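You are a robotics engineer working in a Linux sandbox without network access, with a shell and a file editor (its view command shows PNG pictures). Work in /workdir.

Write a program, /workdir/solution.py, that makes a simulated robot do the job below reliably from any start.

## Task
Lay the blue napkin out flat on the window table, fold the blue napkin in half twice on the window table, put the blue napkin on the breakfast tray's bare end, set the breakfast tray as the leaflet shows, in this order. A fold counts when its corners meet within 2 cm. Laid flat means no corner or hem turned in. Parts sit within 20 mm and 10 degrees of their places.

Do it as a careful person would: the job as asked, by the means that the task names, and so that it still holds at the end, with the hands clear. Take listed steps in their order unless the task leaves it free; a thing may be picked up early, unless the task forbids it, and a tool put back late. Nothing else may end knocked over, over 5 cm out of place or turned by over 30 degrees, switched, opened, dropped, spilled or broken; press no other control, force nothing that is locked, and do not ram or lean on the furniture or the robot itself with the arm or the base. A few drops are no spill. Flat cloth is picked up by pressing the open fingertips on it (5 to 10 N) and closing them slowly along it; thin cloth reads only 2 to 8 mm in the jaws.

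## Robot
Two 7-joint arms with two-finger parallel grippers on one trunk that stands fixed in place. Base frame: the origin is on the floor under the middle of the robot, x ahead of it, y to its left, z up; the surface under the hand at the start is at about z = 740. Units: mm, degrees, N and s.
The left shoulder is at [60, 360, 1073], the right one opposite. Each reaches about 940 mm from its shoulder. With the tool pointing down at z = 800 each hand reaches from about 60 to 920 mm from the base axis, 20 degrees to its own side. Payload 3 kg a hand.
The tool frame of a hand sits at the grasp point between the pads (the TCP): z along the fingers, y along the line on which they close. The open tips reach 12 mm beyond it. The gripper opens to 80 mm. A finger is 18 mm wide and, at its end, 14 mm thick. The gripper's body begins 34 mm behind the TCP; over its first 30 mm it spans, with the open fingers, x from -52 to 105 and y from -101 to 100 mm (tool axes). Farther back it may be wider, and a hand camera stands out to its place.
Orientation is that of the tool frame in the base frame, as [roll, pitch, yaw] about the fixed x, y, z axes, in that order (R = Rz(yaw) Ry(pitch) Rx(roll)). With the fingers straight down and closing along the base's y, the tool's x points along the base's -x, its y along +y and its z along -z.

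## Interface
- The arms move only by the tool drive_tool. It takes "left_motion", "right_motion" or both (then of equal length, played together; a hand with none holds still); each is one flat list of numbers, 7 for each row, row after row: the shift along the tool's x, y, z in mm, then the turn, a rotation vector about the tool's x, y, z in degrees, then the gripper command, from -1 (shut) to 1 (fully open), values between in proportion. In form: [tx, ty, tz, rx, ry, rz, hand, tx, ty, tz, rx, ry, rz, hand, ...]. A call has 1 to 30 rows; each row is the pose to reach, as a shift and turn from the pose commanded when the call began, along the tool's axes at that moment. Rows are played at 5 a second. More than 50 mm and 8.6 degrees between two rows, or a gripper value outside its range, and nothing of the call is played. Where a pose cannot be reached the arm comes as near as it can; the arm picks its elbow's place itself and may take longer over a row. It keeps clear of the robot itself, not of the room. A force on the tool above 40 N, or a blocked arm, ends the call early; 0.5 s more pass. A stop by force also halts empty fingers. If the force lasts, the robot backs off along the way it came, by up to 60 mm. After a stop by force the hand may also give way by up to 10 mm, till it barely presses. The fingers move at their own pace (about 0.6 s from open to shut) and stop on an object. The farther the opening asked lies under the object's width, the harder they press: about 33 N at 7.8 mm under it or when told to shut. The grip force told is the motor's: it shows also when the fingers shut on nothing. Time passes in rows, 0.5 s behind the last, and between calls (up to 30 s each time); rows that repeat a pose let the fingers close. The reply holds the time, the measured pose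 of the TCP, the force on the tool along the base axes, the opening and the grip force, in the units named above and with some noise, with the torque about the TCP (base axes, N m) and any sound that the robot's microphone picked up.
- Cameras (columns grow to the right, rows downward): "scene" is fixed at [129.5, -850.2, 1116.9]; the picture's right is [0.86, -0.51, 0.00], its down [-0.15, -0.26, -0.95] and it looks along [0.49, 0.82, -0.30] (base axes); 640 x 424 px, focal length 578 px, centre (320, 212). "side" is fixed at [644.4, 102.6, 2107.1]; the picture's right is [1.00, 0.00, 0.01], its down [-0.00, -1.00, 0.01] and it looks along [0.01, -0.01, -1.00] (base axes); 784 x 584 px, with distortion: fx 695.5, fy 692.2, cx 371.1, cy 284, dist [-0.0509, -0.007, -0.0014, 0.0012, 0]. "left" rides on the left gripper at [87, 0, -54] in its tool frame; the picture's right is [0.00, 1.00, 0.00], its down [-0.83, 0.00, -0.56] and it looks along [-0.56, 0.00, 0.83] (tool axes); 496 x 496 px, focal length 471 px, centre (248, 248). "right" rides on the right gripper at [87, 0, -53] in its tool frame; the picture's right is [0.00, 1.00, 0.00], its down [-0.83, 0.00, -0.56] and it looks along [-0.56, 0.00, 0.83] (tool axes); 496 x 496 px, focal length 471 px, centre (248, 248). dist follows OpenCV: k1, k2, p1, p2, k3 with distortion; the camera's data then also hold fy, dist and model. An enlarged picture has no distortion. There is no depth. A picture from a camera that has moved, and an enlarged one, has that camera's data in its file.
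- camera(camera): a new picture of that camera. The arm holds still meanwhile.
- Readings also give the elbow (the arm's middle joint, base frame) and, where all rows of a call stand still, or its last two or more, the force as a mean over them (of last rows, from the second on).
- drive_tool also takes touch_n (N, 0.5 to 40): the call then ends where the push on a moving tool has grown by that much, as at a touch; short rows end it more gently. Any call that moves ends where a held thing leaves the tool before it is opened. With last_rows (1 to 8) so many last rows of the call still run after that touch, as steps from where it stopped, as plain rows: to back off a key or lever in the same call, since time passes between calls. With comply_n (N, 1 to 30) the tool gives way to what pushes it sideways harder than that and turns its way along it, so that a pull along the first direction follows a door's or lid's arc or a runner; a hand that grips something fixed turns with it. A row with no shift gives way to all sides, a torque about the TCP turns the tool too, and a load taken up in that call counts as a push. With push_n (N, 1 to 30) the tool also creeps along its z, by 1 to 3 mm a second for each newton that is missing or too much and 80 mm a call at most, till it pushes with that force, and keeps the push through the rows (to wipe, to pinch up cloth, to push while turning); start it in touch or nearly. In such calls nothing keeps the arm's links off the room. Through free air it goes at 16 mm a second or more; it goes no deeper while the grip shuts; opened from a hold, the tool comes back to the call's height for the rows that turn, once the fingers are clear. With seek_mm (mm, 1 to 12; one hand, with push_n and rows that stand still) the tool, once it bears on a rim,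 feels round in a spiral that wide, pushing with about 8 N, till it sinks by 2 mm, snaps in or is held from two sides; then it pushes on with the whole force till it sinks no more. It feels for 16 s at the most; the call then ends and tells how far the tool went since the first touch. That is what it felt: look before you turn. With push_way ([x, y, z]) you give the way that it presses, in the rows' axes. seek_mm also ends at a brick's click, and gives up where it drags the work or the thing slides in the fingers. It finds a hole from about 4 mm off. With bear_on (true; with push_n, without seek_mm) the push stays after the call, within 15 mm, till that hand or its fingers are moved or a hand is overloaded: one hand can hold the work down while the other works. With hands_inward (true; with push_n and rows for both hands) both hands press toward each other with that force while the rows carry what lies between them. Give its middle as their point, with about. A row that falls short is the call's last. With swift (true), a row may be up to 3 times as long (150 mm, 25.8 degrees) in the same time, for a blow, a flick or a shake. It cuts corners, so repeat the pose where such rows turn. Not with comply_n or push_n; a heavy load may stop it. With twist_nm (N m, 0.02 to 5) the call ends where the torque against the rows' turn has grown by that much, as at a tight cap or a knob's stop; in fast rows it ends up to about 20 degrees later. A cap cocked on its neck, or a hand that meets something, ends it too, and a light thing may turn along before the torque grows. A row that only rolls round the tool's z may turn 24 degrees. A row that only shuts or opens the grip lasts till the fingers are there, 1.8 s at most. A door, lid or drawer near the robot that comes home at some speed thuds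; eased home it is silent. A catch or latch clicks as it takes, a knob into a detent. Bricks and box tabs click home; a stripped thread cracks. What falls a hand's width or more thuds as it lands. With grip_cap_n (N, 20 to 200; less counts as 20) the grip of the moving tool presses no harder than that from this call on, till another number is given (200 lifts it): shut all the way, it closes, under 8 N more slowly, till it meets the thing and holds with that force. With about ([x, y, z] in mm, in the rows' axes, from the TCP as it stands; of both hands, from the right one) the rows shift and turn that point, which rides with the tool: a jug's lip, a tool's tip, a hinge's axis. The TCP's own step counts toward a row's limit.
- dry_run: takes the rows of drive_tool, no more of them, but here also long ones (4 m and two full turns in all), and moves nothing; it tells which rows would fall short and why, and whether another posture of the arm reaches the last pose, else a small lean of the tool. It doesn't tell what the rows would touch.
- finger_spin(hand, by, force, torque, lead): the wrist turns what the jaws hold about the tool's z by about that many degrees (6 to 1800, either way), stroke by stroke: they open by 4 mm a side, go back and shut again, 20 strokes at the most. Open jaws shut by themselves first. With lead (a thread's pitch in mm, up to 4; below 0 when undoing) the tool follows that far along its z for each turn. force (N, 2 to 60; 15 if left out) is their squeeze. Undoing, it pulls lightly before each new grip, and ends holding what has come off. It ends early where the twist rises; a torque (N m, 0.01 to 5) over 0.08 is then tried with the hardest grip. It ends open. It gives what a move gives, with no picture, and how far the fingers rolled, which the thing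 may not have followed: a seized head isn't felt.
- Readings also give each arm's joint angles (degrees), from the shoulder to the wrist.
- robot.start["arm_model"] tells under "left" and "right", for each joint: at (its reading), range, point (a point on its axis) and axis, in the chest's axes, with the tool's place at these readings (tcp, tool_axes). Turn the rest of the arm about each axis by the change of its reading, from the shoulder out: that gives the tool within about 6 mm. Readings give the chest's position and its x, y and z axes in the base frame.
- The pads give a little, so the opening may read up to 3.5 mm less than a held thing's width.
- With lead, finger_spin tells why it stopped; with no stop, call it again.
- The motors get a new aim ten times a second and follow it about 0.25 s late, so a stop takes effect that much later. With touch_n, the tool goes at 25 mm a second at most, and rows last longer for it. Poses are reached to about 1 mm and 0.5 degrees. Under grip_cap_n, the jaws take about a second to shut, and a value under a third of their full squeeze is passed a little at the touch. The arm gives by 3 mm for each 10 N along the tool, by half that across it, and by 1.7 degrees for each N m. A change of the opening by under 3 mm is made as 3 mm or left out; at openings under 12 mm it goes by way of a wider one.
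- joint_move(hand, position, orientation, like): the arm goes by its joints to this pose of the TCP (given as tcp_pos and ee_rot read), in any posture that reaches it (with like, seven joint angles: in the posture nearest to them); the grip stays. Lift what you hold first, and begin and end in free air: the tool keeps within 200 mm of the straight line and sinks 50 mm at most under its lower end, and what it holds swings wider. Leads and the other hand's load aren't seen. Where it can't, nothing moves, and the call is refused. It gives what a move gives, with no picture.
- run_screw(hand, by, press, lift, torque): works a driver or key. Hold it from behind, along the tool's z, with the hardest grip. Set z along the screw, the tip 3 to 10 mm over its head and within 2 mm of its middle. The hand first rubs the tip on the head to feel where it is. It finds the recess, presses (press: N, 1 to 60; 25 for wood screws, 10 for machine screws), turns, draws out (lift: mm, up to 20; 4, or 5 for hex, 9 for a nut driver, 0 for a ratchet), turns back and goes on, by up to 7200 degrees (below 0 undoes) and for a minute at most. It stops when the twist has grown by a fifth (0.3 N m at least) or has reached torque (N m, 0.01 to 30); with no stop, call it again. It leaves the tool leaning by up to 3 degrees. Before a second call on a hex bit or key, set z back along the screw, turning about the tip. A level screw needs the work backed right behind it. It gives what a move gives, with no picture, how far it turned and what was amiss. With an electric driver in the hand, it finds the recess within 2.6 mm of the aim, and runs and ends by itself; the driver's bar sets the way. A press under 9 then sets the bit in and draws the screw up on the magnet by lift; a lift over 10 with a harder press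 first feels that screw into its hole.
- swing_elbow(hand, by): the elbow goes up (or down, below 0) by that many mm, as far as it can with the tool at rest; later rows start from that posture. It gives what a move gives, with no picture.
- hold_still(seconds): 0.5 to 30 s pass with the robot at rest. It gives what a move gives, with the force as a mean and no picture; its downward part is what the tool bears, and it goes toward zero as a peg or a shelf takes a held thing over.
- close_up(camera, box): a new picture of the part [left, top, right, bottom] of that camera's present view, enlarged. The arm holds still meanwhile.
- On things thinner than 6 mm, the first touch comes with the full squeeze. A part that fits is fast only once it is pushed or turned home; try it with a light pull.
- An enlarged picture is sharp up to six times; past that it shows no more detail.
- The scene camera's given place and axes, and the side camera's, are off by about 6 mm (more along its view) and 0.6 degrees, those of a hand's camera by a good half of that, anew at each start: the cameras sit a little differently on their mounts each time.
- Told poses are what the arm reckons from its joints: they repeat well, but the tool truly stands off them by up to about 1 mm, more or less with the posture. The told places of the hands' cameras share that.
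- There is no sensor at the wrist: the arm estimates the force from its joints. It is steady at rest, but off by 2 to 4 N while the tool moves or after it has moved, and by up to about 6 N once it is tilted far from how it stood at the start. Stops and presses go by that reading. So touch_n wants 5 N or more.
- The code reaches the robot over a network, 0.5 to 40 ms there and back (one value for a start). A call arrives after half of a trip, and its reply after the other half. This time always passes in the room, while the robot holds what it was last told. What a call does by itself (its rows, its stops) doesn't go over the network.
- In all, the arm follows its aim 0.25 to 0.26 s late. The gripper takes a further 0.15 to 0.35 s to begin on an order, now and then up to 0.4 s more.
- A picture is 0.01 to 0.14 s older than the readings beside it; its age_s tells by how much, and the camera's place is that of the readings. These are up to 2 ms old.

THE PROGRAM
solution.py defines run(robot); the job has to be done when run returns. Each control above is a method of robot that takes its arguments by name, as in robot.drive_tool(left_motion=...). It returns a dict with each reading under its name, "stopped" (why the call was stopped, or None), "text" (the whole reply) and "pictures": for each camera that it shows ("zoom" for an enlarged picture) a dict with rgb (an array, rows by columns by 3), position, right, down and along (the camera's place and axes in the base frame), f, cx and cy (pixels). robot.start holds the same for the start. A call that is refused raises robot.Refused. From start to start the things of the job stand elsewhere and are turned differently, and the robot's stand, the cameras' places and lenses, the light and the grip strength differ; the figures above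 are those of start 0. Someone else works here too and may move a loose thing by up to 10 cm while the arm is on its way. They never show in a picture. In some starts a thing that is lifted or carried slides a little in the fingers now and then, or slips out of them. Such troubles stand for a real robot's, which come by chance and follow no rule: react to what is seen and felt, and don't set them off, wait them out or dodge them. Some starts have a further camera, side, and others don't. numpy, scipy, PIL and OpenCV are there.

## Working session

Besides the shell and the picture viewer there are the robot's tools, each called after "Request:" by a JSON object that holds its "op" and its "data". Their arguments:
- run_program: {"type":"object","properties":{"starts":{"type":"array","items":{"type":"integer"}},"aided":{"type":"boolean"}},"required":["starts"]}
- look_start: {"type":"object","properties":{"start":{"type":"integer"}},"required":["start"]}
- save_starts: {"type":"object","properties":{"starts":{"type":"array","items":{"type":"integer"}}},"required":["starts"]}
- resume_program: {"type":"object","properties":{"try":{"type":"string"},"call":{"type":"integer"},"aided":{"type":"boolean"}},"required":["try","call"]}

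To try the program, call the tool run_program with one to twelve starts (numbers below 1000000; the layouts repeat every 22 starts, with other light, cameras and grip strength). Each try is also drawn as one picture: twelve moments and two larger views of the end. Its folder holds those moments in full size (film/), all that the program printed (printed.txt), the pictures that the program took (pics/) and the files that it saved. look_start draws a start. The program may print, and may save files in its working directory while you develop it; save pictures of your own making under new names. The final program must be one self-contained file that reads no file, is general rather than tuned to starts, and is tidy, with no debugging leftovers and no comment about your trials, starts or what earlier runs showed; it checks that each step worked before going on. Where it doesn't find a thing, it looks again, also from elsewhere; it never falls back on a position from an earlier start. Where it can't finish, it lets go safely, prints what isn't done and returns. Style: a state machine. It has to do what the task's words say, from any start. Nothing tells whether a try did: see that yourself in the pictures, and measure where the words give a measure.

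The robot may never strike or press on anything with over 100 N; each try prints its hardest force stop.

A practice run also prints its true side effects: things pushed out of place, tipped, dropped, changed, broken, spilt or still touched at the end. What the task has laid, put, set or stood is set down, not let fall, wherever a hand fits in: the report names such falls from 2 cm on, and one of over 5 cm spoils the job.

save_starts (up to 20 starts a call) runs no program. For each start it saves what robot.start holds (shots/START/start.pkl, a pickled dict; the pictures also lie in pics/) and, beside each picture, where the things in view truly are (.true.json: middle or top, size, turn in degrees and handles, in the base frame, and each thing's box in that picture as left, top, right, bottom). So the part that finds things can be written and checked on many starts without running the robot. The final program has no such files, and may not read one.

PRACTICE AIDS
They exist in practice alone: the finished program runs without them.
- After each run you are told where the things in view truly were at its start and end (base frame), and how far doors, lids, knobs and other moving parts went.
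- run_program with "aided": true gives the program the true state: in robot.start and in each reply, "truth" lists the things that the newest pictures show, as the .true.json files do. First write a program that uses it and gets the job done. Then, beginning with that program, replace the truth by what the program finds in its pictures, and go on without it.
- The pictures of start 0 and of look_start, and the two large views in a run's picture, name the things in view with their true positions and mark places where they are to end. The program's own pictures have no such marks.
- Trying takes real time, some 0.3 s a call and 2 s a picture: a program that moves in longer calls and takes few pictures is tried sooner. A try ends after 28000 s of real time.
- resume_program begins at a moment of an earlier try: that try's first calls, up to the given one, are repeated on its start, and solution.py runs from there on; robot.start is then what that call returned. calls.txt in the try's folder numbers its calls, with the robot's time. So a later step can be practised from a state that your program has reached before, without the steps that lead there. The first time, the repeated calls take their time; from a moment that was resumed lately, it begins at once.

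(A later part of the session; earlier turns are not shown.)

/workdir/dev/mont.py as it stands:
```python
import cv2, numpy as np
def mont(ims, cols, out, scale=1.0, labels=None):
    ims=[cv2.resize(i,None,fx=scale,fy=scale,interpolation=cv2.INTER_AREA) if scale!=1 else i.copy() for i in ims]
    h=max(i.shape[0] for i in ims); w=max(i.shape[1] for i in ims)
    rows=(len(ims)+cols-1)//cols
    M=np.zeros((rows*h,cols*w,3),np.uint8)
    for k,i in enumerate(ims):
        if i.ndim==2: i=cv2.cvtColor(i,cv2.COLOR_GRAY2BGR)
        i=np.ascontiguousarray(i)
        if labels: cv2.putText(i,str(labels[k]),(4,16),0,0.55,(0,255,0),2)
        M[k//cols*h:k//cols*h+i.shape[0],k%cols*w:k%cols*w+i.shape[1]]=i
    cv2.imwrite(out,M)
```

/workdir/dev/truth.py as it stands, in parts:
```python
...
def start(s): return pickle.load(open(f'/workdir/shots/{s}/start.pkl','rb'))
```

Request:
{"op": "run_program", "data": {"starts": [0], "aided": true}}

```text
start 0: the program ran to its end; ended at 3 s after 8 calls; force stops 0; side effects: none; picture: runs/003_start0/film.png
truly, at the start (base frame, mm): blue napkin middle [757.0, 113.0, 761.0], its own corners [[747.0, 140.0, 741.0], [803.0, 209.0, 749.0], [728.0, 68.0, 749.0], [687.0, 24.0, 741.0]], 17% lying open; window table top [925.0, 100.0, 740.0], turned -90.0 degrees; breakfast tray's bare end top [673.0, 425.0, 747.0], turned -90.0 degrees; coffee bowl middle [762.0, -184.0, 782.0], turned -92.0 degrees; egg cup middle [777.0, -312.0, 773.0], turned -56.0 degrees; butter pot middle [586.0, -90.0, 760.0], turned 93.0 degrees; boiled egg middle [709.0, -278.0, 780.0], turned -92.0 degrees; butter pot lid middle [637.0, -249.0, 767.0], turned 59.0 degrees; crockery board middle [706.0, -217.0, 751.0], turned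 -92.0 degrees; breakfast tray middle [745.0, 425.0, 750.0], turned -90.0 degrees
truly, at the end (base frame, mm): blue napkin middle [757.0, 113.0, 761.0], its own corners [[747.0, 140.0, 741.0], [803.0, 209.0, 749.0], [728.0, 68.0, 749.0], [687.0, 24.0, 741.0]], 17% lying open; window table top [925.0, 100.0, 740.0], turned -90.0 degrees; breakfast tray's bare end top [673.0, 425.0, 747.0], turned -90.0 degrees; coffee bowl middle [762.0, -184.0, 782.0], turned -92.0 degrees; egg cup middle [777.0, -312.0, 773.0], turned -56.0 degrees; butter pot middle [586.0, -90.0, 760.0], turned 93.0 degrees; boiled egg middle [709.0, -278.0, 780.0], turned -92.0 degrees; butter pot lid middle [637.0, -249.0, 767.0], turned 59.0 degrees; crockery board middle [706.0, -217.0, 751.0], turned -92.0 degrees
cp_pos: [512.2, -256.5, 1077.4]
right_ee_rot: [-180.0, 0.0, -179.9]
right_force: [0.5, 0.2, 0.3]
right_torque: [-0.01, 0.02, 0.04]
right_width: 79.9
right_grip_force: 0.0
right_joint angles: [5.7, -14.7, 6.8, 133.8, 2.0, 60.8, 11.2]
right_elbow: [57.9, -350.0, 1398.9]
left joints allow a turn about the tool's z of: [230.0, -90.0]
chest position: [0.1, 0.2, 1073.1]
chest axes: [[1.0, 0.0, 0.0], [0.0, 1.0, 0.0], [0.0, 0.0, 1.0]]
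dict_keys(['stopped', 'text', 'clock', 'left_tcp_pos', 'left_ee_rot', 'left_force', 'left_torque', 'left_width', 'left_grip_force', 'left_joint angles', 'left_elbow', 'right_tcp_pos', 'right_ee_rot', 'right_force', 'right_torque', 'right_width', 'right_grip_force', 'right_joint angles', 'right_elbow', "left joints allow a turn about the tool's z of", 'chest position', 'chest axes', 'truth', 'pictures']) dict_keys([])
taken
{'position': array([ 543.4,  124.2, 1147. ]), 'right': array([ 6.e-04,  1.e+00, -1.e-04]), 'down': array([ 8.265e-01, -5.000e-04,  5.629e-01]), 'along': array([ 5.629e-01, -5.000e-04, -8.265e-01]), 'f': 778.0, 'cx': 244.7, 'cy': 277.8, 'age_s': 0.035} (496, 496, 3)
left hand would fall short: row 1 (row 1: the arm is stretched; short by 251.0 mm and 0.0 degrees; no clear posture reaches the last pose from here) dict_keys(['stopped', 'text', 'left hand would fall short', 'truth', 'pictures'])
clock: 3.0
left_tcp_pos: [630.0, 124.0, 1094.5]
left_ee_rot: [180.0, 0.0, -180.0]
left_force: [-1.5, 0.5, 1.1]
left_mean force: [-1.46, 0.46, 1.19]
left_torque: [0.01, -0.05, 0.23]
left_width: 79.9
left_grip_force: 0.1
left_joint angles: [14.6, 11.2, 8.6, 100.7, -1.8, 68.2, 23.7]
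left_elbow: [193.9, 313.1, 1367.1]
right_tcp_pos: [512.2, -256.4, 1077.4]
right_ee_rot: [-180.0, 0.0, -179.9]
right_force: [0.5, 0.0, 0.2]
right_mean force: [0.47, 0.19, 0.17]
right_torque: [-0.01, 0.03, 0.03]
right_width: 79.9
right_grip_force: 0.0
right_joint angles: [5.7, -14.7, 6.8, 133.8, 2.0, 60.8, 11.2]
right_elbow: [57.9, -350.0, 1398.9]
chest position: [0.1, 0.2, 1073.1]
chest axes: [[1.0, 0.0, 0.0], [0.0, 1.0, 0.0], [0.0, 0.0, 1.0]] dict_keys(['stopped', 'text', 'clock', 'left_tcp_pos', 'left_ee_rot', 'left_force', 'left_mean force', 'left_torque', 'left_width', 'left_grip_force', 'left_joint angles', 'left_elbow', 'right_tcp_pos', 'right_ee_rot', 'right_force', 'right_mean force', 'right_torque', 'right_width', 'right_grip_force', 'right_joint angles', 'right_elbow', 'chest position', 'chest axes', 'truth', 'pictures'])
['Refused', 'start']
```

```bash
cd /workdir; ls -R runs/003_start0 | head -50; cat runs/003_start0/calls.txt; head -c 3000 runs/003_start0/printed.txt
```

```text
runs/003_start0:
calls.txt
film
film.png
pics
printed.txt
solution.py

runs/003_start0/film:
00_0s.png
01_0s.png
02_0s.png
03_0s.png
04_0s.png
05_0s.png
06_3s.png
07_3s.png
08_3s.png
09_3s.png
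10_3s.png
11_3s.png

runs/003_start0/pics:
000_left.json
000_left.png
000_right.json
000_right.png
000_scene.json
000_scene.png
000_side.json
000_side.png
001_zoom.json
001_zoom.png
002_zoom.json
002_zoom.png
003_zoom.json
003_zoom.png
005_left.json
005_left.png
006_zoom.json
006_zoom.png
1 0.1 s close_up
2 0.1 s close_up
3 0.1 s close_up
4 2.0 s drive_tool
5 2.0 s camera
6 2.0 s close_up
7 2.0 s dry_run
8 3.0 s hold_still
dict_keys(['stopped', 'text', 'clock', 'left_tcp_pos', 'left_ee_rot', 'left_force', 'left_torque', 'left_width', 'left_grip_force', 'left_joint angles', 'left_elbow', 'right_tcp_pos', 'right_ee_rot', 'right_force', 'right_torque', 'right_width', 'right_grip_force', 'right_joint angles', 'right_elbow', 'chest position', 'chest axes', 'truth', 'pictures', 'arm_model'])
[{'name': 'blue napkin', 'centre': [757.0, 113.0, 761.0], 'corners': [[803.0, 209.0, 749.0], [685.0, 157.0, 765.0], [687.0, 24.0, 741.0], [826.0, 53.0, 741.0]], 'top_z': 804.0, 'own_corners': [[747.0, 140.0, 741.0], [803.0, 209.0, 749.0], [728.0, 68.0, 749.0], [687.0, 24.0, 741.0]], 'lies_open': 0.17}, {'name': 'window table', 'top': [925.0, 100.0, 740.0], 'size': [1070.0, 800.0], 'yaw': -90.0}, {'name': "breakfast tray's bare end", 'top': [673.0, 425.0, 747.0], 'size': [226.0, 206.0], 'yaw': -90.0}, {'name': 'coffee bowl', 'centre': [762.0, -184.0, 782.0], 'size': [106.0, 103.0, 61.0], 'yaw': -92.0, 'tilt': 0, 'foot_top_z': [752.0, 813.0]}, {'name': 'egg cup', 'centre': [777.0, -312.0, 773.0], 'size': [48.0, 48.0, 42.0], 'yaw': -56.0, 'tilt': 0, 'foot_top_z': [752.0, 794.0]}, {'name': 'butter pot', 'centre': [586.0, -90.0, 760.0], 'size': [50.0, 50.0, 40.0], 'yaw': 93.0, 'tilt': 0, 'foot_top_z': [740.0, 780.0]}, {'name': 'boiled egg', 'centre': [709.0, -278.0, 780.0], 'size': [42.0, 42.0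, 54.0], 'yaw': -92.0, 'tilt': 0, 'foot_top_z': [753.0, 808.0]}, {'name': 'butter pot lid', 'centre': [637.0, -249.0, 767.0], 'size': [52.0, 52.0, 30.0], 'yaw': 59.0, 'tilt': 0, 'foot_top_z': [752.0, 782.0]}, {'name': 'crockery board', 'centre': [706.0, -217.0, 751.0], 'size': [200.0, 240.0, 23.0], 'yaw': -92.0, 'tilt': 0, 'foot_top_z': [740.0, 763.0]}, {'name': 'breakfast tray', 'centre': [745.0, 425.0, 750.0], 'size': [250.0, 370.0, 20.0], 'yaw': -90.0, 'tilt': 0, 'foot_top_z': [740.0, 760.0]}]
2.83 times; it has an f, cx and cy of its own
{'position': array([ 129.5, -850.2, 1116.9]), 'right': array([ 0.8582, -0.5133,  0.    ]), 'down': array([-0.1543, -0.258 , -0.9538]), 'along': array([ 0.4896,  0.8185, -0.3006]), 'f': 1635.1, 'cx': -75.7, 'cy': 401.4, 'age_s': 0.064} (424, 640, 3)
{'position': array([ 644.4,  102.6, 2107.1]), 'right': array([1.    , 0.    , 0.0079]), 'down': array([-1.0e-04, -1.0e+00,  9.5e-03]), 'along': array([ 0.0079, -0.0095, -0.9999]), 'f': 1428.4, 'cx': -82.2, 'cy': 363.0, 'age_s': 0.096} (585, 784, 3)
clock: 2.0
left_tcp_pos: [629.4, 123.4, 1094.7]
left_ee_rot: [180.0, 0.0, -180.0]
left_force: [-1.4, -0.2, -1.0]
left_torque: [0.04, -0.05, 0.3]
left_width: 79.9
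left_grip_force: 0.0
left_joint angles: [14.6, 11.1, 8.7, 100.7, -1.8, 68.2, 23.8]
left_elbow: [193.1, 312.1, 1367.1]
right_tcp_pos: [512.2, -256.5, 1077.4]
right_ee_rot: [-180.0, 0.0, -179.9]
right_force: [0.5, 0.2, 0.3]
right_torque: [-0.01, 0.02, 0.04]
right_width: 79.9
right_grip_force: 0.0
right_joint angles: [5.7, -14.7, 6.8, 133.8, 2.0, 60.8, 11.2]
right_elbow: [57.9, -350.0, 1398.9]
left joints allow a turn 
```

View /workdir/runs/003_start0/pics/001_zoom.png

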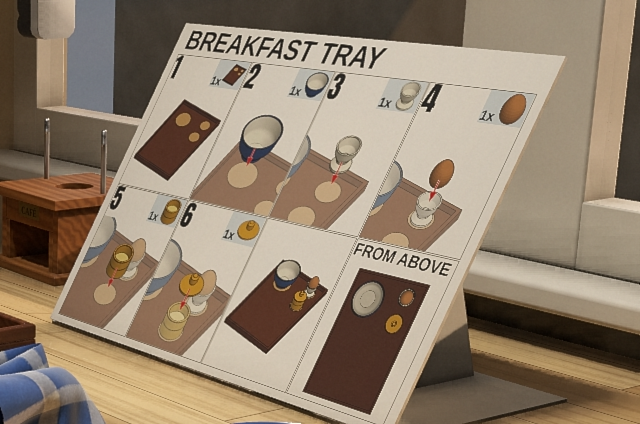

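View /workdir/runs/003_start0/pics/003_zoom.png

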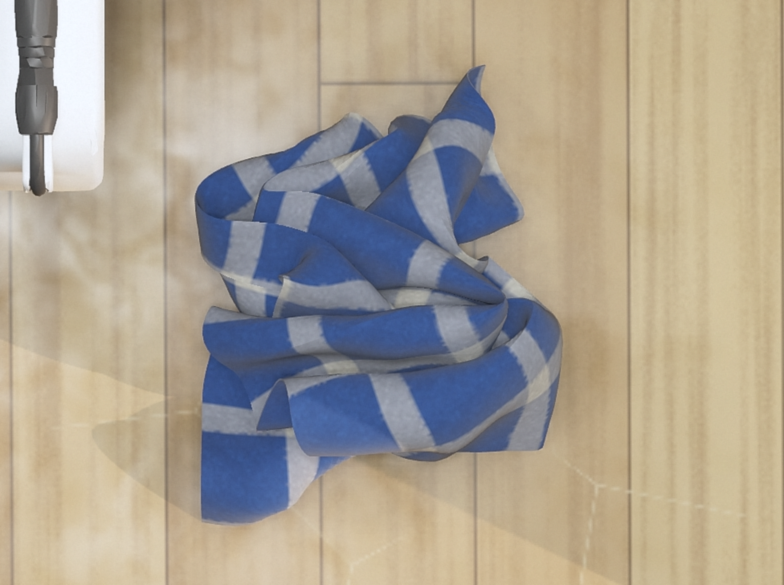

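View /workdir/runs/003_start0/pics/006_zoom.png

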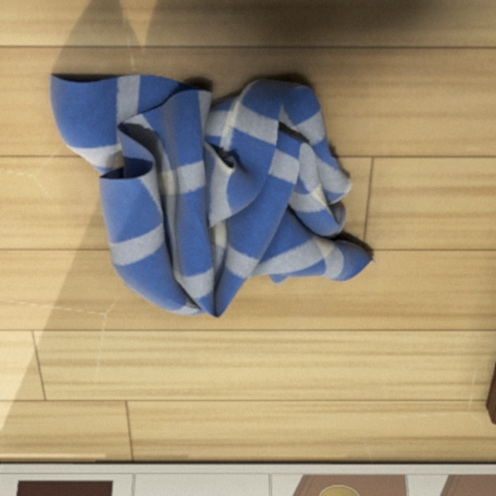

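```bash
cd /workdir; cat > dev/lib.py <<'E'
import numpy as np, time, cv2, pickle
from scipy.spatial.transform import Rotation as Rot, Slerp
A=np.array
def unit(v):
    v=np.asarray(v,float); return v/np.linalg.norm(v)
DOWN=np.diag([-1.,1,-1])
def Rz(a): return Rot.from_euler('z',a,degrees=True).as_matrix()
def Ry(a): return Rot.from_euler('y',a,degrees=True).as_matrix()
def Rx(a): return Rot.from_euler('x',a,degrees=True).as_matrix()
def ori(yaw=0,tilt=0,toward=0):
    """fingers down, rolled by yaw about the vertical, then the fingers lean toward azimuth `toward` by tilt"""
    ax=A([np.sin(np.radians(toward)),-np.cos(np.radians(toward)),0])
    return Rot.from_rotvec(ax*np.radians(tilt)).as_matrix()@Rz(yaw)@DOWN
def frame(z,x):
    z=unit(z); x=np.asarray(x,float); x=unit(x-z*(x@z)); return np.c_[x,np.cross(z,x),z]
def ang(Ra,Rb): return np.degrees(Rot.from_matrix(Ra.T@Rb).magnitude())
class Cam:
    def __init__(s,p):
        s.rgb=p['rgb']; s.o=A(p['position'],float); s.R=A([p['right'],p['down'],p['along']],float)
        s.K=A([[p['f'],0,p['cx']],[0,p.get('fy',p['f']),p['cy']],[0,0,1.]]); s.d=A(p.get('dist',[0,0,0,0,0]),float); s.raw=p
    def px(s,P):
        P=np.asarray(P,float); q=(P.reshape(-1,3)-s.o)@s.R.T
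        x=q[:,0]/q[:,2]; y=q[:,1]/q[:,2]; r2=x*x+y*y; k1,k2,p1,p2,k3=s.d
        k=1+k1*r2+k2*r2*r2+k3*r2**3
        xd=x*k+2*p1*x*y+p2*(r2+2*x*x); yd=y*k+p1*(r2+2*y*y)+2*p2*x*y
        return np.c_[xd*s.K[0,0]+s.K[0,2],yd*s.K[1,1]+s.K[1,2]].reshape(P.shape[:-1]+(2,))
    def ray(s,uv):
        uv=np.asarray(uv,float); n=cv2.undistortPoints(uv.reshape(-1,1,2),s.K,s.d).reshape(-1,2)
        return (np.c_[n,np.ones(len(n))]@s.R).reshape(uv.shape[:-1]+(3,))
    def onz(s,uv,z):
        r=s.ray(uv); return s.o+r*((z-s.o[2])/r[...,2:3])
class Kin:
    def __init__(s,m,chest):
        s.q0=A(m['at']); s.lim=A(m['range']); s.pt=A(m['point'])+chest; s.ax=A([unit(a) for a in m['axis']])
        s.tcp=A(m['tcp'])+chest; s.R0=Rot.from_matrix(A(m['tool_axes']).T).as_matrix()
    def fk(s,q,full=False):
        R=np.eye(3); t=np.zeros(3); P=[];Ax=[]
        Rs=Rot.from_rotvec(s.ax*np.radians(A(q)-s.q0)[:,None]).as_matrix()
        for i in range(7):
            P.append(R@s.pt[i]+t); Ax.append(R@s.ax[i])
            t=t+R@(s.pt[i]-Rs[i]@s.pt[i]); R=R@Rs[i]
        p=R@s.tcp+t; Rt=R@s.R0
        return (p,Rt,A(P),A(Ax)) if full else (p,Rt)
    def ik(s,p,R,q,it=60):
        q=A(q,float)
        for _ in range(it):
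            pc,Rc,P,Ax=s.fk(q,True)
            e=np.r_[p-pc,200*Rot.from_matrix(R@Rc.T).as_rotvec()]
            if np.linalg.norm(e)<0.2: break
            J=np.r_[np.cross(Ax,pc-P).T,200*Ax.T]
            dq=np.degrees(J.T@np.linalg.solve(J@J.T+100*np.eye(6),e))
            dq*=min(1,12/np.abs(dq).max())
            q=np.clip(q+dq,s.lim[:,0]+3,s.lim[:,1]-3); q[3]=max(q[3],33)
        return q,np.linalg.norm(e)
class Bot:
    def __init__(s,robot):
        s.r=robot; s.st=dict(robot.start); s.t0=time.time()
        s.g={h:float(np.clip(s.st[h+'_width']/40-1,-1,1)) if s.st[h+'_grip_force']<5 else -1. for h in('left','right')}
        s.n=0
    def upd(s,r):
        s.st.update(r); return r
    def pos(s,h): return A(s.st[h+'_tcp_pos'],float)
    def rot(s,h): return Rot.from_euler('xyz',s.st[h+'_ee_rot'],degrees=True).as_matrix()
    def q(s,h): return s.st[h+'_joint angles']
    def w(s,h): return s.st[h+'_width']
    def f(s,h): return A(s.st[h+'_force'])
    def play(s,paths,**kw):
        """paths: hand -> list of (p,R,g)"""
        n=max(len(v) for v in paths.values())
        for i in range(0,n,30):
            a={}
            for h,v in paths.items():
                v=v+[v[-1]]*(n-len(v)); p0,R0=s.pos(h),s.rot(h); rows=[]
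                for p,R,g in v[i:i+30]:
                    rows+=list(R0.T@(p-p0))+list(Rot.from_matrix(R0.T@R).as_rotvec(degrees=True))+[g]
                    s.g[h]=g
                a[h+'_motion']=[float(x) for x in rows]
            r=s.upd(s.r.drive_tool(**a,**kw))
            if r['stopped']: print('  stopped:',r['stopped']); break
        return r
    def line(s,h,wps,step=40,dstep=7.5,n=None):
        p0,R0,g0=s.pos(h),s.rot(h),s.g[h]; out=[]
        for k,w in enumerate(wps):
            p=A(w[0],float) if w[0] is not None else p0; R=w[1] if len(w)>1 and w[1] is not None else R0; g=w[2] if len(w)>2 and w[2] is not None else g0
            m=n[k] if n else max(1,int(np.ceil(max(np.linalg.norm(p-p0)/step,ang(R0,R)/dstep))))
            rv=Rot.from_matrix(R0.T@R).as_rotvec()
            for j in range(1,m+1):
                t=j/m; out.append((p0+(p-p0)*t,R0@Rot.from_rotvec(rv*t).as_matrix(),g0+(g-g0)*t))
            p0,R0,g0=p,R,g
        return out
    def go(s,h,*wps,step=40,dstep=7.5,**kw):
        return s.play({h:s.line(h,wps,step,dstep)},**kw)
    def go2(s,L,R,step=40,dstep=7.5,**kw):
        n=[]
        for k in range(len(L)):
            n.append(max(len(s.line(h,W[:k+1],step,dstep))-(len(s.line(h,W[:k],step,dstep)) if k else 0) for h,W in(('left',L),('right',R))))
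        return s.play({'left':s.line('left',L,n=n),'right':s.line('right',R,n=n)},**kw)
    def grip(s,h,width,rows=1,**kw):
        g=width/40-1; p,R=s.pos(h),s.rot(h); g0=s.g[h]
        return s.play({h:[(p,R,g0+(g-g0)*(k+1)/rows) for k in range(rows)]},**kw)
    def cam(s,c): return Cam(s.upd(s.r.camera(camera=c))['pictures'][c])
    def zoom(s,c,box): return Cam(s.upd(s.r.close_up(camera=c,box=[int(b) for b in box]))['pictures']['zoom'])
    def zoomat(s,c,P,half):
        k=Cam(s.fixed[c]); u=k.px(P); d=(A(P)-k.o)@k.R[2]; r=half*k.K[0,0]/d; H,W=k.rgb.shape[:2]
        return s.zoom(c,[max(0,u[0]-r),max(0,u[1]-r),min(W,u[0]+r),min(H,u[1]+r)])
    def T(s,name):
        for t in s.st.get('truth',[]):
            if t['name']==name: return t
    def log(s,msg=''):
        n=s.T('blue napkin')
        print(f"[{s.st['clock']:.0f}s/{time.time()-s.t0:.0f}s] {msg} L{s.pos('left').round().tolist()} w{s.w('left')} f{s.st['left_force']} R{s.pos('right').round().tolist()} w{s.w('right')} f{s.st['right_force']}", (A(n['own_corners']).astype(int).tolist(),n['lies_open']) if n else '')
E
cat > solution.py <<'E'
import sys,os
sys.path.insert(0,'/workdir/dev')
from lib import *
def run(robot):
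    print(os.getcwd())
    b=Bot(robot); b.fixed=robot.start['pictures']
    b.log('start')
    b.go2([([550,450,1050],)],[([687,24,830],ori(0),0.0)])
    b.cam('right')
    b.go('right',([692,34,765],))
    r=b.go('right',([692,34,745],),touch_n=5,step=3); b.log('touch'); print(r['text'][:300])
    r=b.grip('right',0,rows=8,push_n=7); b.log('pinch'); print(r['text'][:300])
    b.cam('right')
    b.go('right',([692,34,850],),step=20); b.log('lift')
    b.zoomat('scene',[700,50,900],250)
    b.go('right',([650,34,1200],),step=30); b.log('lift')
    b.upd(robot.hold_still(seconds=2)); 
    b.zoomat('scene',[650,34,980],260)
    b.log('hang')
    b.cam('side')
    b.cam('right')
E
```

```text
(no output)
```

Request:
{"op": "run_program", "data": {"starts": [0], "aided": true}}

```text
start 0: the program ran to its end; ended at 17 s after 13 calls; force stops 0; side effects: napkin is still touched; picture: runs/004_start0/film.png
truly, at the start (base frame, mm): blue napkin middle [757.0, 113.0, 761.0], its own corners [[747.0, 140.0, 741.0], [803.0, 209.0, 749.0], [728.0, 68.0, 749.0], [687.0, 24.0, 741.0]], 17% lying open; window table top [925.0, 100.0, 740.0], turned -90.0 degrees; breakfast tray's bare end top [673.0, 425.0, 747.0], turned -90.0 degrees; coffee bowl middle [762.0, -184.0, 782.0], turned -92.0 degrees; egg cup middle [777.0, -312.0, 773.0], turned -56.0 degrees; butter pot middle [586.0, -90.0, 760.0], turned 93.0 degrees; boiled egg middle [709.0, -278.0, 780.0], turned -92.0 degrees; butter pot lid middle [637.0, -249.0, 767.0], turned 59.0 degrees; crockery board middle [706.0, -217.0, 751.0], turned -92.0 degrees; breakfast tray middle [745.0, 425.0, 750.0], turned -90.0 degrees
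truly, at the end (base frame, mm): blue napkin middle [667.0, 39.0, 965.0], its own corners [[637.0, -23.0, 892.0], [691.0, 117.0, 768.0], [567.0, -12.0, 899.0], [650.0, 34.0, 1186.0]], 14% lying open; window table top [925.0, 100.0, 740.0], turned -90.0 degrees; breakfast tray's bare end top [673.0, 425.0, 747.0], turned -90.0 degrees; coffee bowl middle [762.0, -184.0, 782.0], turned -92.0 degrees; egg cup middle [777.0, -312.0, 773.0], turned -56.0 degrees; butter pot middle [586.0, -90.0, 760.0], turned 93.0 degrees; boiled egg middle [709.0, -278.0, 780.0], turned -92.0 degrees; butter pot lid middle [637.0, -249.0, 767.0], turned 59.0 degrees; breakfast tray middle [745.0, 425.0, 750.0], turned -90.0 degrees
/workdir/runs/004_start0
[0s/0s] start L[629.0, 243.0, 1095.0] w79.9 f[0.0, 0.0, 0.0] R[512.0, -256.0, 1077.0] w79.9 f[0.0, 0.0, 0.0] ([[747, 140, 741], [803, 209, 749], [728, 68, 749], [687, 24, 741]], 0.17)
  stopped: stopped in row 6 (right hand): the force on the tool changed by as much as was asked; the commanded pose now lies on the row's line, as far along as the tool got
[5s/13s] touch L[550.0, 450.0, 1050.0] w79.9 f[-0.1, 0.6, 2.4] R[692.0, 34.0, 754.0] w40.0 f[2.3, -0.9, 2.1] ([[747, 140, 741], [802, 209, 749], [728, 69, 747], [692, 14, 740]], 0.18)
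clock: 5.3
left_tcp_pos: [549.8, 450.3, 1050.0]
left_ee_rot: [180.0, 0.0, -180.0]
left_force: [-0.1, 0.6, 2.4]
left_torque: [-0.07, 0.0, 0.15]
left_width: 79.9
left_grip_force: 0.0
left_joint angles: [-2.8, -7.1, -7.5, 130.1, -1.1, 57.0, -9.6]
left_elbow: [101.1, 373.1, 1397.1]
right_tcp_pos: [692.4
[10s/33s] pinch L[550.0, 450.0, 1050.0] w79.9 f[0.0, 0.6, 2.5] R[693.0, 34.0, 754.0] w1.8 f[-0.3, -0.7, 7.4] ([[747, 140, 741], [803, 209, 749], [728, 64, 746], [693, 33, 741]], 0.18)
clock: 9.8
left_tcp_pos: [549.6, 450.3, 1050.1]
left_ee_rot: [180.0, 0.0, -180.0]
left_force: [0.0, 0.6, 2.5]
left_mean force: [-0.07, 0.57, 2.47]
left_torque: [-0.06, 0.01, 0.15]
left_width: 79.9
left_grip_force: 0.0
left_joint angles: [-2.8, -7.1, -7.5, 130.1, -1.1, 57.0, -9.6]
left_elbow: [101.1,
[11s/41s] lift L[550.0, 450.0, 1050.0] w79.9 f[-2.1, -0.7, 1.1] R[691.0, 33.0, 848.0] w1.8 f[0.1, 0.3, 1.6] ([[747, 140, 741], [803, 209, 749], [717, 51, 793], [692, 32, 834]], 0.18)
[14s/56s] lift L[550.0, 450.0, 1050.0] w79.9 f[-2.2, 0.1, -0.5] R[649.0, 35.0, 1199.0] w1.8 f[0.2, -0.4, 1.7] ([[673, -21, 889], [632, 111, 768], [653, -90, 907], [649, 34, 1186]], 0.13)
[17s/64s] hang L[550.0, 450.0, 1050.0] w79.9 f[-2.3, -0.1, -0.5] R[649.0, 35.0, 1199.0] w1.8 f[0.2, -0.5, 2.2] ([[636, -23, 892], [694, 116, 768], [566, -8, 899], [650, 34, 1186]], 0.13)
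```

```bash
cd /workdir; cat > dev/show.py <<'E'
import sys,glob,cv2,os
sys.path.insert(0,'/workdir/dev')
from mont import mont
# usage: show.py run cols scale [names or prefix numbers]
run=sorted(glob.glob(f'/workdir/runs/{sys.argv[1]}*'))[0]; cols=int(sys.argv[2]); sc=float(sys.argv[3])
if len(sys.argv)>4:
    fs=[]
    for a in sys.argv[4:]:
        g=sorted(glob.glob(f'{run}/pics/{a}*.png')) or sorted(glob.glob(f'{run}/{a}*.png')) or sorted(glob.glob(f'{run}/{a}*.jpg'))
        fs+=g
else: fs=[f for f in sorted(glob.glob(run+'/pics/*.png')) if '/000_' not in f]
mont([cv2.imread(f) for f in fs],cols,'/workdir/view/a.png',sc,[os.path.basename(f)[:-4] for f in fs]); print(len(fs))
E
python3 dev/show.py 004 3 0.75
```

```text
6
```

View /workdir/view/a.png

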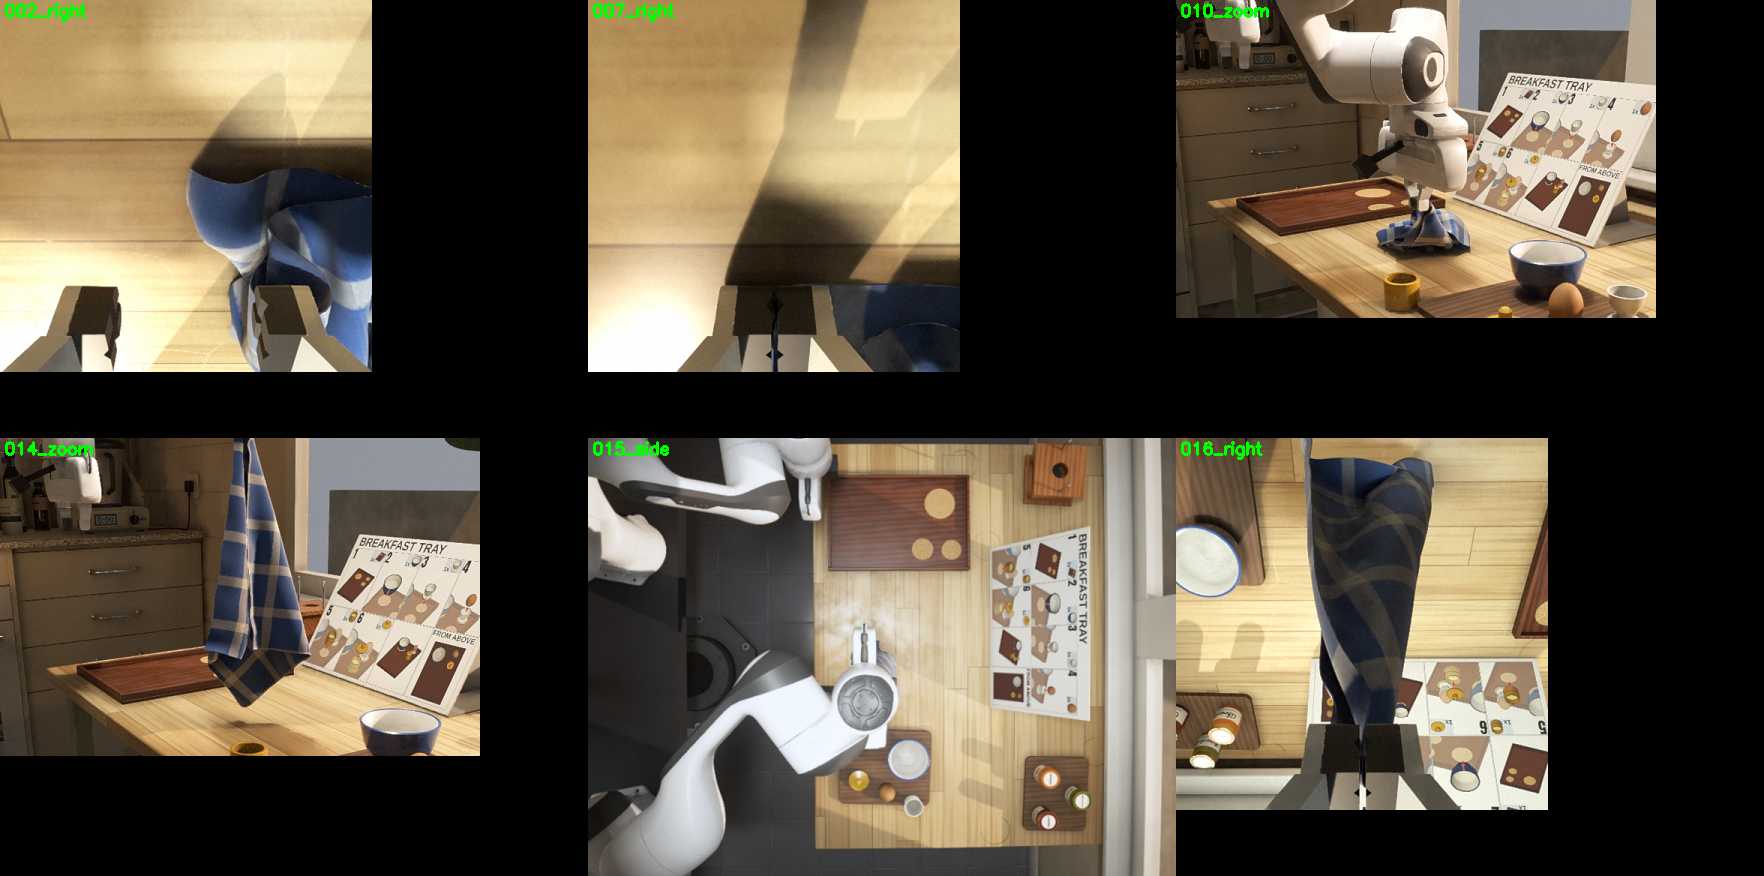

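```bash
cd /workdir; python3 -c "
import cv2,numpy as np
a=cv2.imread('runs/004_start0/pics/014_zoom.png')[:,220:460]; a=cv2.resize(a,None,fx=2,fy=2,interpolation=cv2.INTER_CUBIC)
b=cv2.imread('runs/004_start0/pics/016_right.png'); b=cv2.resize(b,(848,848),interpolation=cv2.INTER_CUBIC)[:,200:700]
g=lambda x:(255*(x/255.)**0.7).astype('uint8')
cv2.imwrite('view/a.png',g(np.hstack([a,b])))"; cat runs/004_start0/calls.txt
```

```text
1 2.8 s drive_tool
2 2.8 s camera
3 3.7 s drive_tool
4 5.3 s drive_tool
5 9.8 s drive_tool
6 9.8 s camera
7 11.3 s drive_tool
8 11.3 s close_up
9 14.2 s drive_tool
10 16.8 s hold_still
11 16.8 s close_up
12 16.8 s camera
13 16.8 s camera
```

View /workdir/view/a.png

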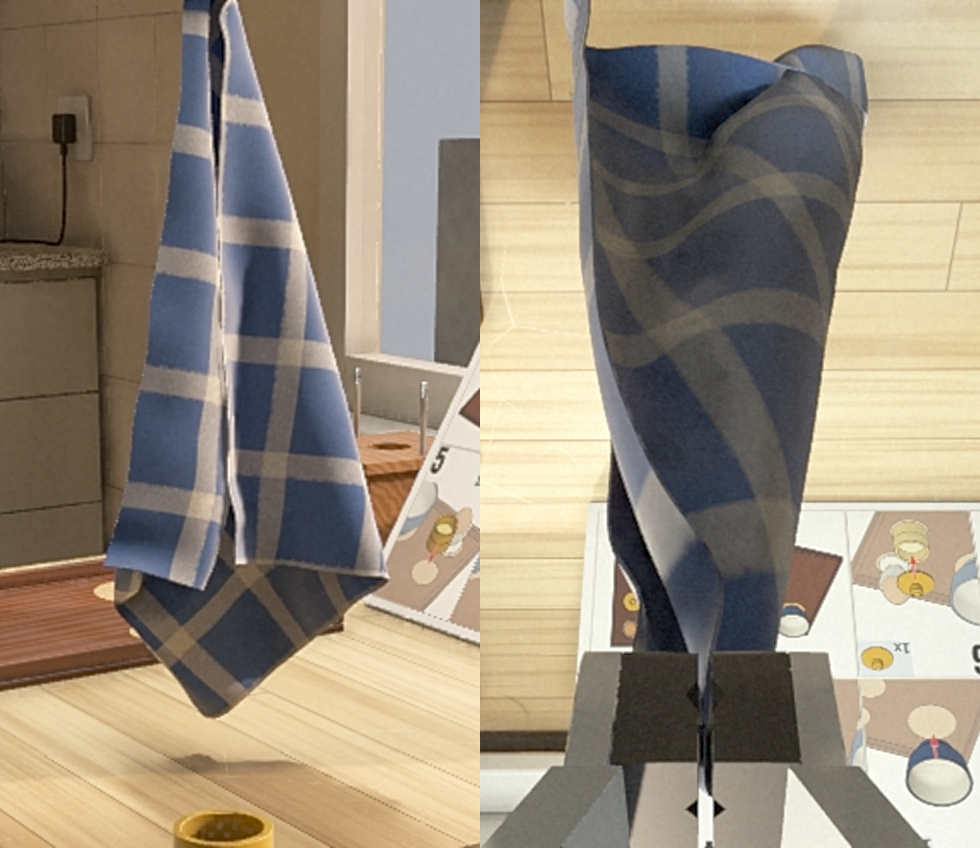

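```bash
cd /workdir; which gcc g++ cc clang; cat > dev/exp.py <<'E'
from lib import *
def corners(b): return A(b.T('blue napkin')['own_corners'],float)
def pinch(b,h,p,R,w=24,z0=775,force=7,rows=4):
    g=w/40-1
    b.go(h,([p[0],p[1],z0+40],R,g),([p[0],p[1],z0],R,g),([p[0],p[1],757],R,g))
    b.log('pre')
    b.grip(h,w,rows=2,push_n=force)
    b.log('push')
    b.grip(h,0,rows=rows,push_n=force)
    b.log('pinched')
def blue(rgb):
    f=rgb.astype(np.float32); return ((f[...,2]-f[...,0])/(f.sum(2)+30)>0.08).astype(np.uint8)
def topview(c,x0,x1,y0,y1,z=741,s=1.0):
    xs=np.arange(x1,x0,-s); ys=np.arange(y1,y0,-s); X,Y=np.meshgrid(xs,ys,indexing='ij')
    uv=c.px(np.dstack([X,Y,np.full_like(X,z)])).astype(np.float32)
    return cv2.remap(c.rgb,uv[...,0],uv[...,1],cv2.INTER_LINEAR),np.dstack([X,Y])
def save(name,rgb): cv2.imwrite(name+'.png',rgb[...,::-1])
E
cat > solution.py <<'E'
import sys,os
sys.path.insert(0,'/workdir/dev')
from exp import *
def run(robot):
    b=Bot(robot); b.fixed=robot.start['pictures']
    y0=b.T('window table')['top'][1]
    n=b.T('blue napkin'); c=A(n['centre']); cs=A(n['corners'])
    p=cs[np.argmax((cs-c)[:,:2]@A([-.5,1]))]; d=unit((c-p)[:2]); p=p[:2]+d*18
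    yaw=(np.degrees(np.arctan2(d[1],d[0]))-90+90)%180-90
    b.go2([([p[0],p[1],900],ori(yaw),-0.4)],[([520,y0-300,1000],ori(0))])
    b.cam('left')
    pinch(b,'left',p,ori(yaw),z0=790)
    b.go('left',([p[0],p[1],900],),([680,y0-60,1190],ori(0)),step=40); b.log('hang')
    L=1190-corners(b)[:,2].min(); print('len',L)
    b.zoomat('scene',[680,y0-60,980],260)
    b.go('left',([680,y0-100,740+L+15],),([680,y0-100+L*0.8,740+L*0.42],ori(0,25,-90)),step=25); b.log('laid1')
    cs=corners(b); k=np.argmin(cs[:,1]); C=cs[k]
    b.go('right',([C[0],C[1]-30,900],ori(0),-0.4)); b.cam('right'); b.zoomat('scene',[680,y0,800],260)
    pinch(b,'right',C[:2]+[0,18],ori(0))
    b.go('left',([680,y0+150,800],ori(0)),([680,y0+150,800],None,0),([680,y0+150,800],),([600,y0+330,1000],None,-0.4))
    b.go('right',([C[0],C[1],900],),([680,y0+130,1190],ori(0,10,45))); b.log('hang2')
    b.zoomat('scene',[680,y0+130,980],260)
    b.go('right',([680,y0+150,1165],),([680,y0-190,910],ori(0,25,90)),step=25); b.log('laid2')
    cs=corners(b); k=np.argmax(cs[:,1]); T=cs[k]
    b.go('left',([T[0],T[1],900],ori(0),-0.4)); c=b.cam('left'); b.zoomat('scene',[680,y0,800],260)
    im,XY=topview(c,T[0]-120,T[0]+120,T[1]-150,T[1]+40); save('tip2',im)
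    m=cv2.morphologyEx(blue(im),cv2.MORPH_CLOSE,np.ones((21,21),np.uint8))>0
    P=XY[m]; r=np.linalg.norm(P-T[:2],axis=1); P=P[(r>82)&(r<88)]; P=P[np.argmin(P[:,0])]
    d=unit(P-T[:2]); nrm=A([-d[1],d[0]]); nrm*=np.sign(nrm[0]); P=P+nrm*16
    yaw=(np.degrees(np.arctan2(nrm[1],nrm[0]))-90+90)%180-90; print('P',P,yaw)
    pinch(b,'left',P,ori(yaw))
    D=330
    b.go2([([620,y0+D/2,900],ori(0)),([570,y0+D/2,1020],ori(0))],[([620,y0-D/2,950],ori(0)),([570,y0-D/2,1020],ori(0))]); b.log('two')
    b.zoomat('scene',[570,y0,900],260); b.cam('side')
    b.go2([([570,y0+D/2,990],),([790,y0+D/2,860],ori(0,20,0))],[([570,y0-D/2,990],),([790,y0-D/2,860],ori(0,20,0))],step=25); b.log('laid3')
    b.zoomat('scene',[680,y0,800],260); b.zoomat('side',[680,y0,800],260)
E
```

```text
which: no gcc in (/usr/local/sbin:/usr/local/bin:/usr/sbin:/usr/bin:/sbin:/bin)
which: no g++ in (/usr/local/sbin:/usr/local/bin:/usr/sbin:/usr/bin:/sbin:/bin)
which: no cc in (/usr/local/sbin:/usr/local/bin:/usr/sbin:/usr/bin:/sbin:/bin)
which: no clang in (/usr/local/sbin:/usr/local/bin:/usr/sbin:/usr/bin:/sbin:/bin)
```

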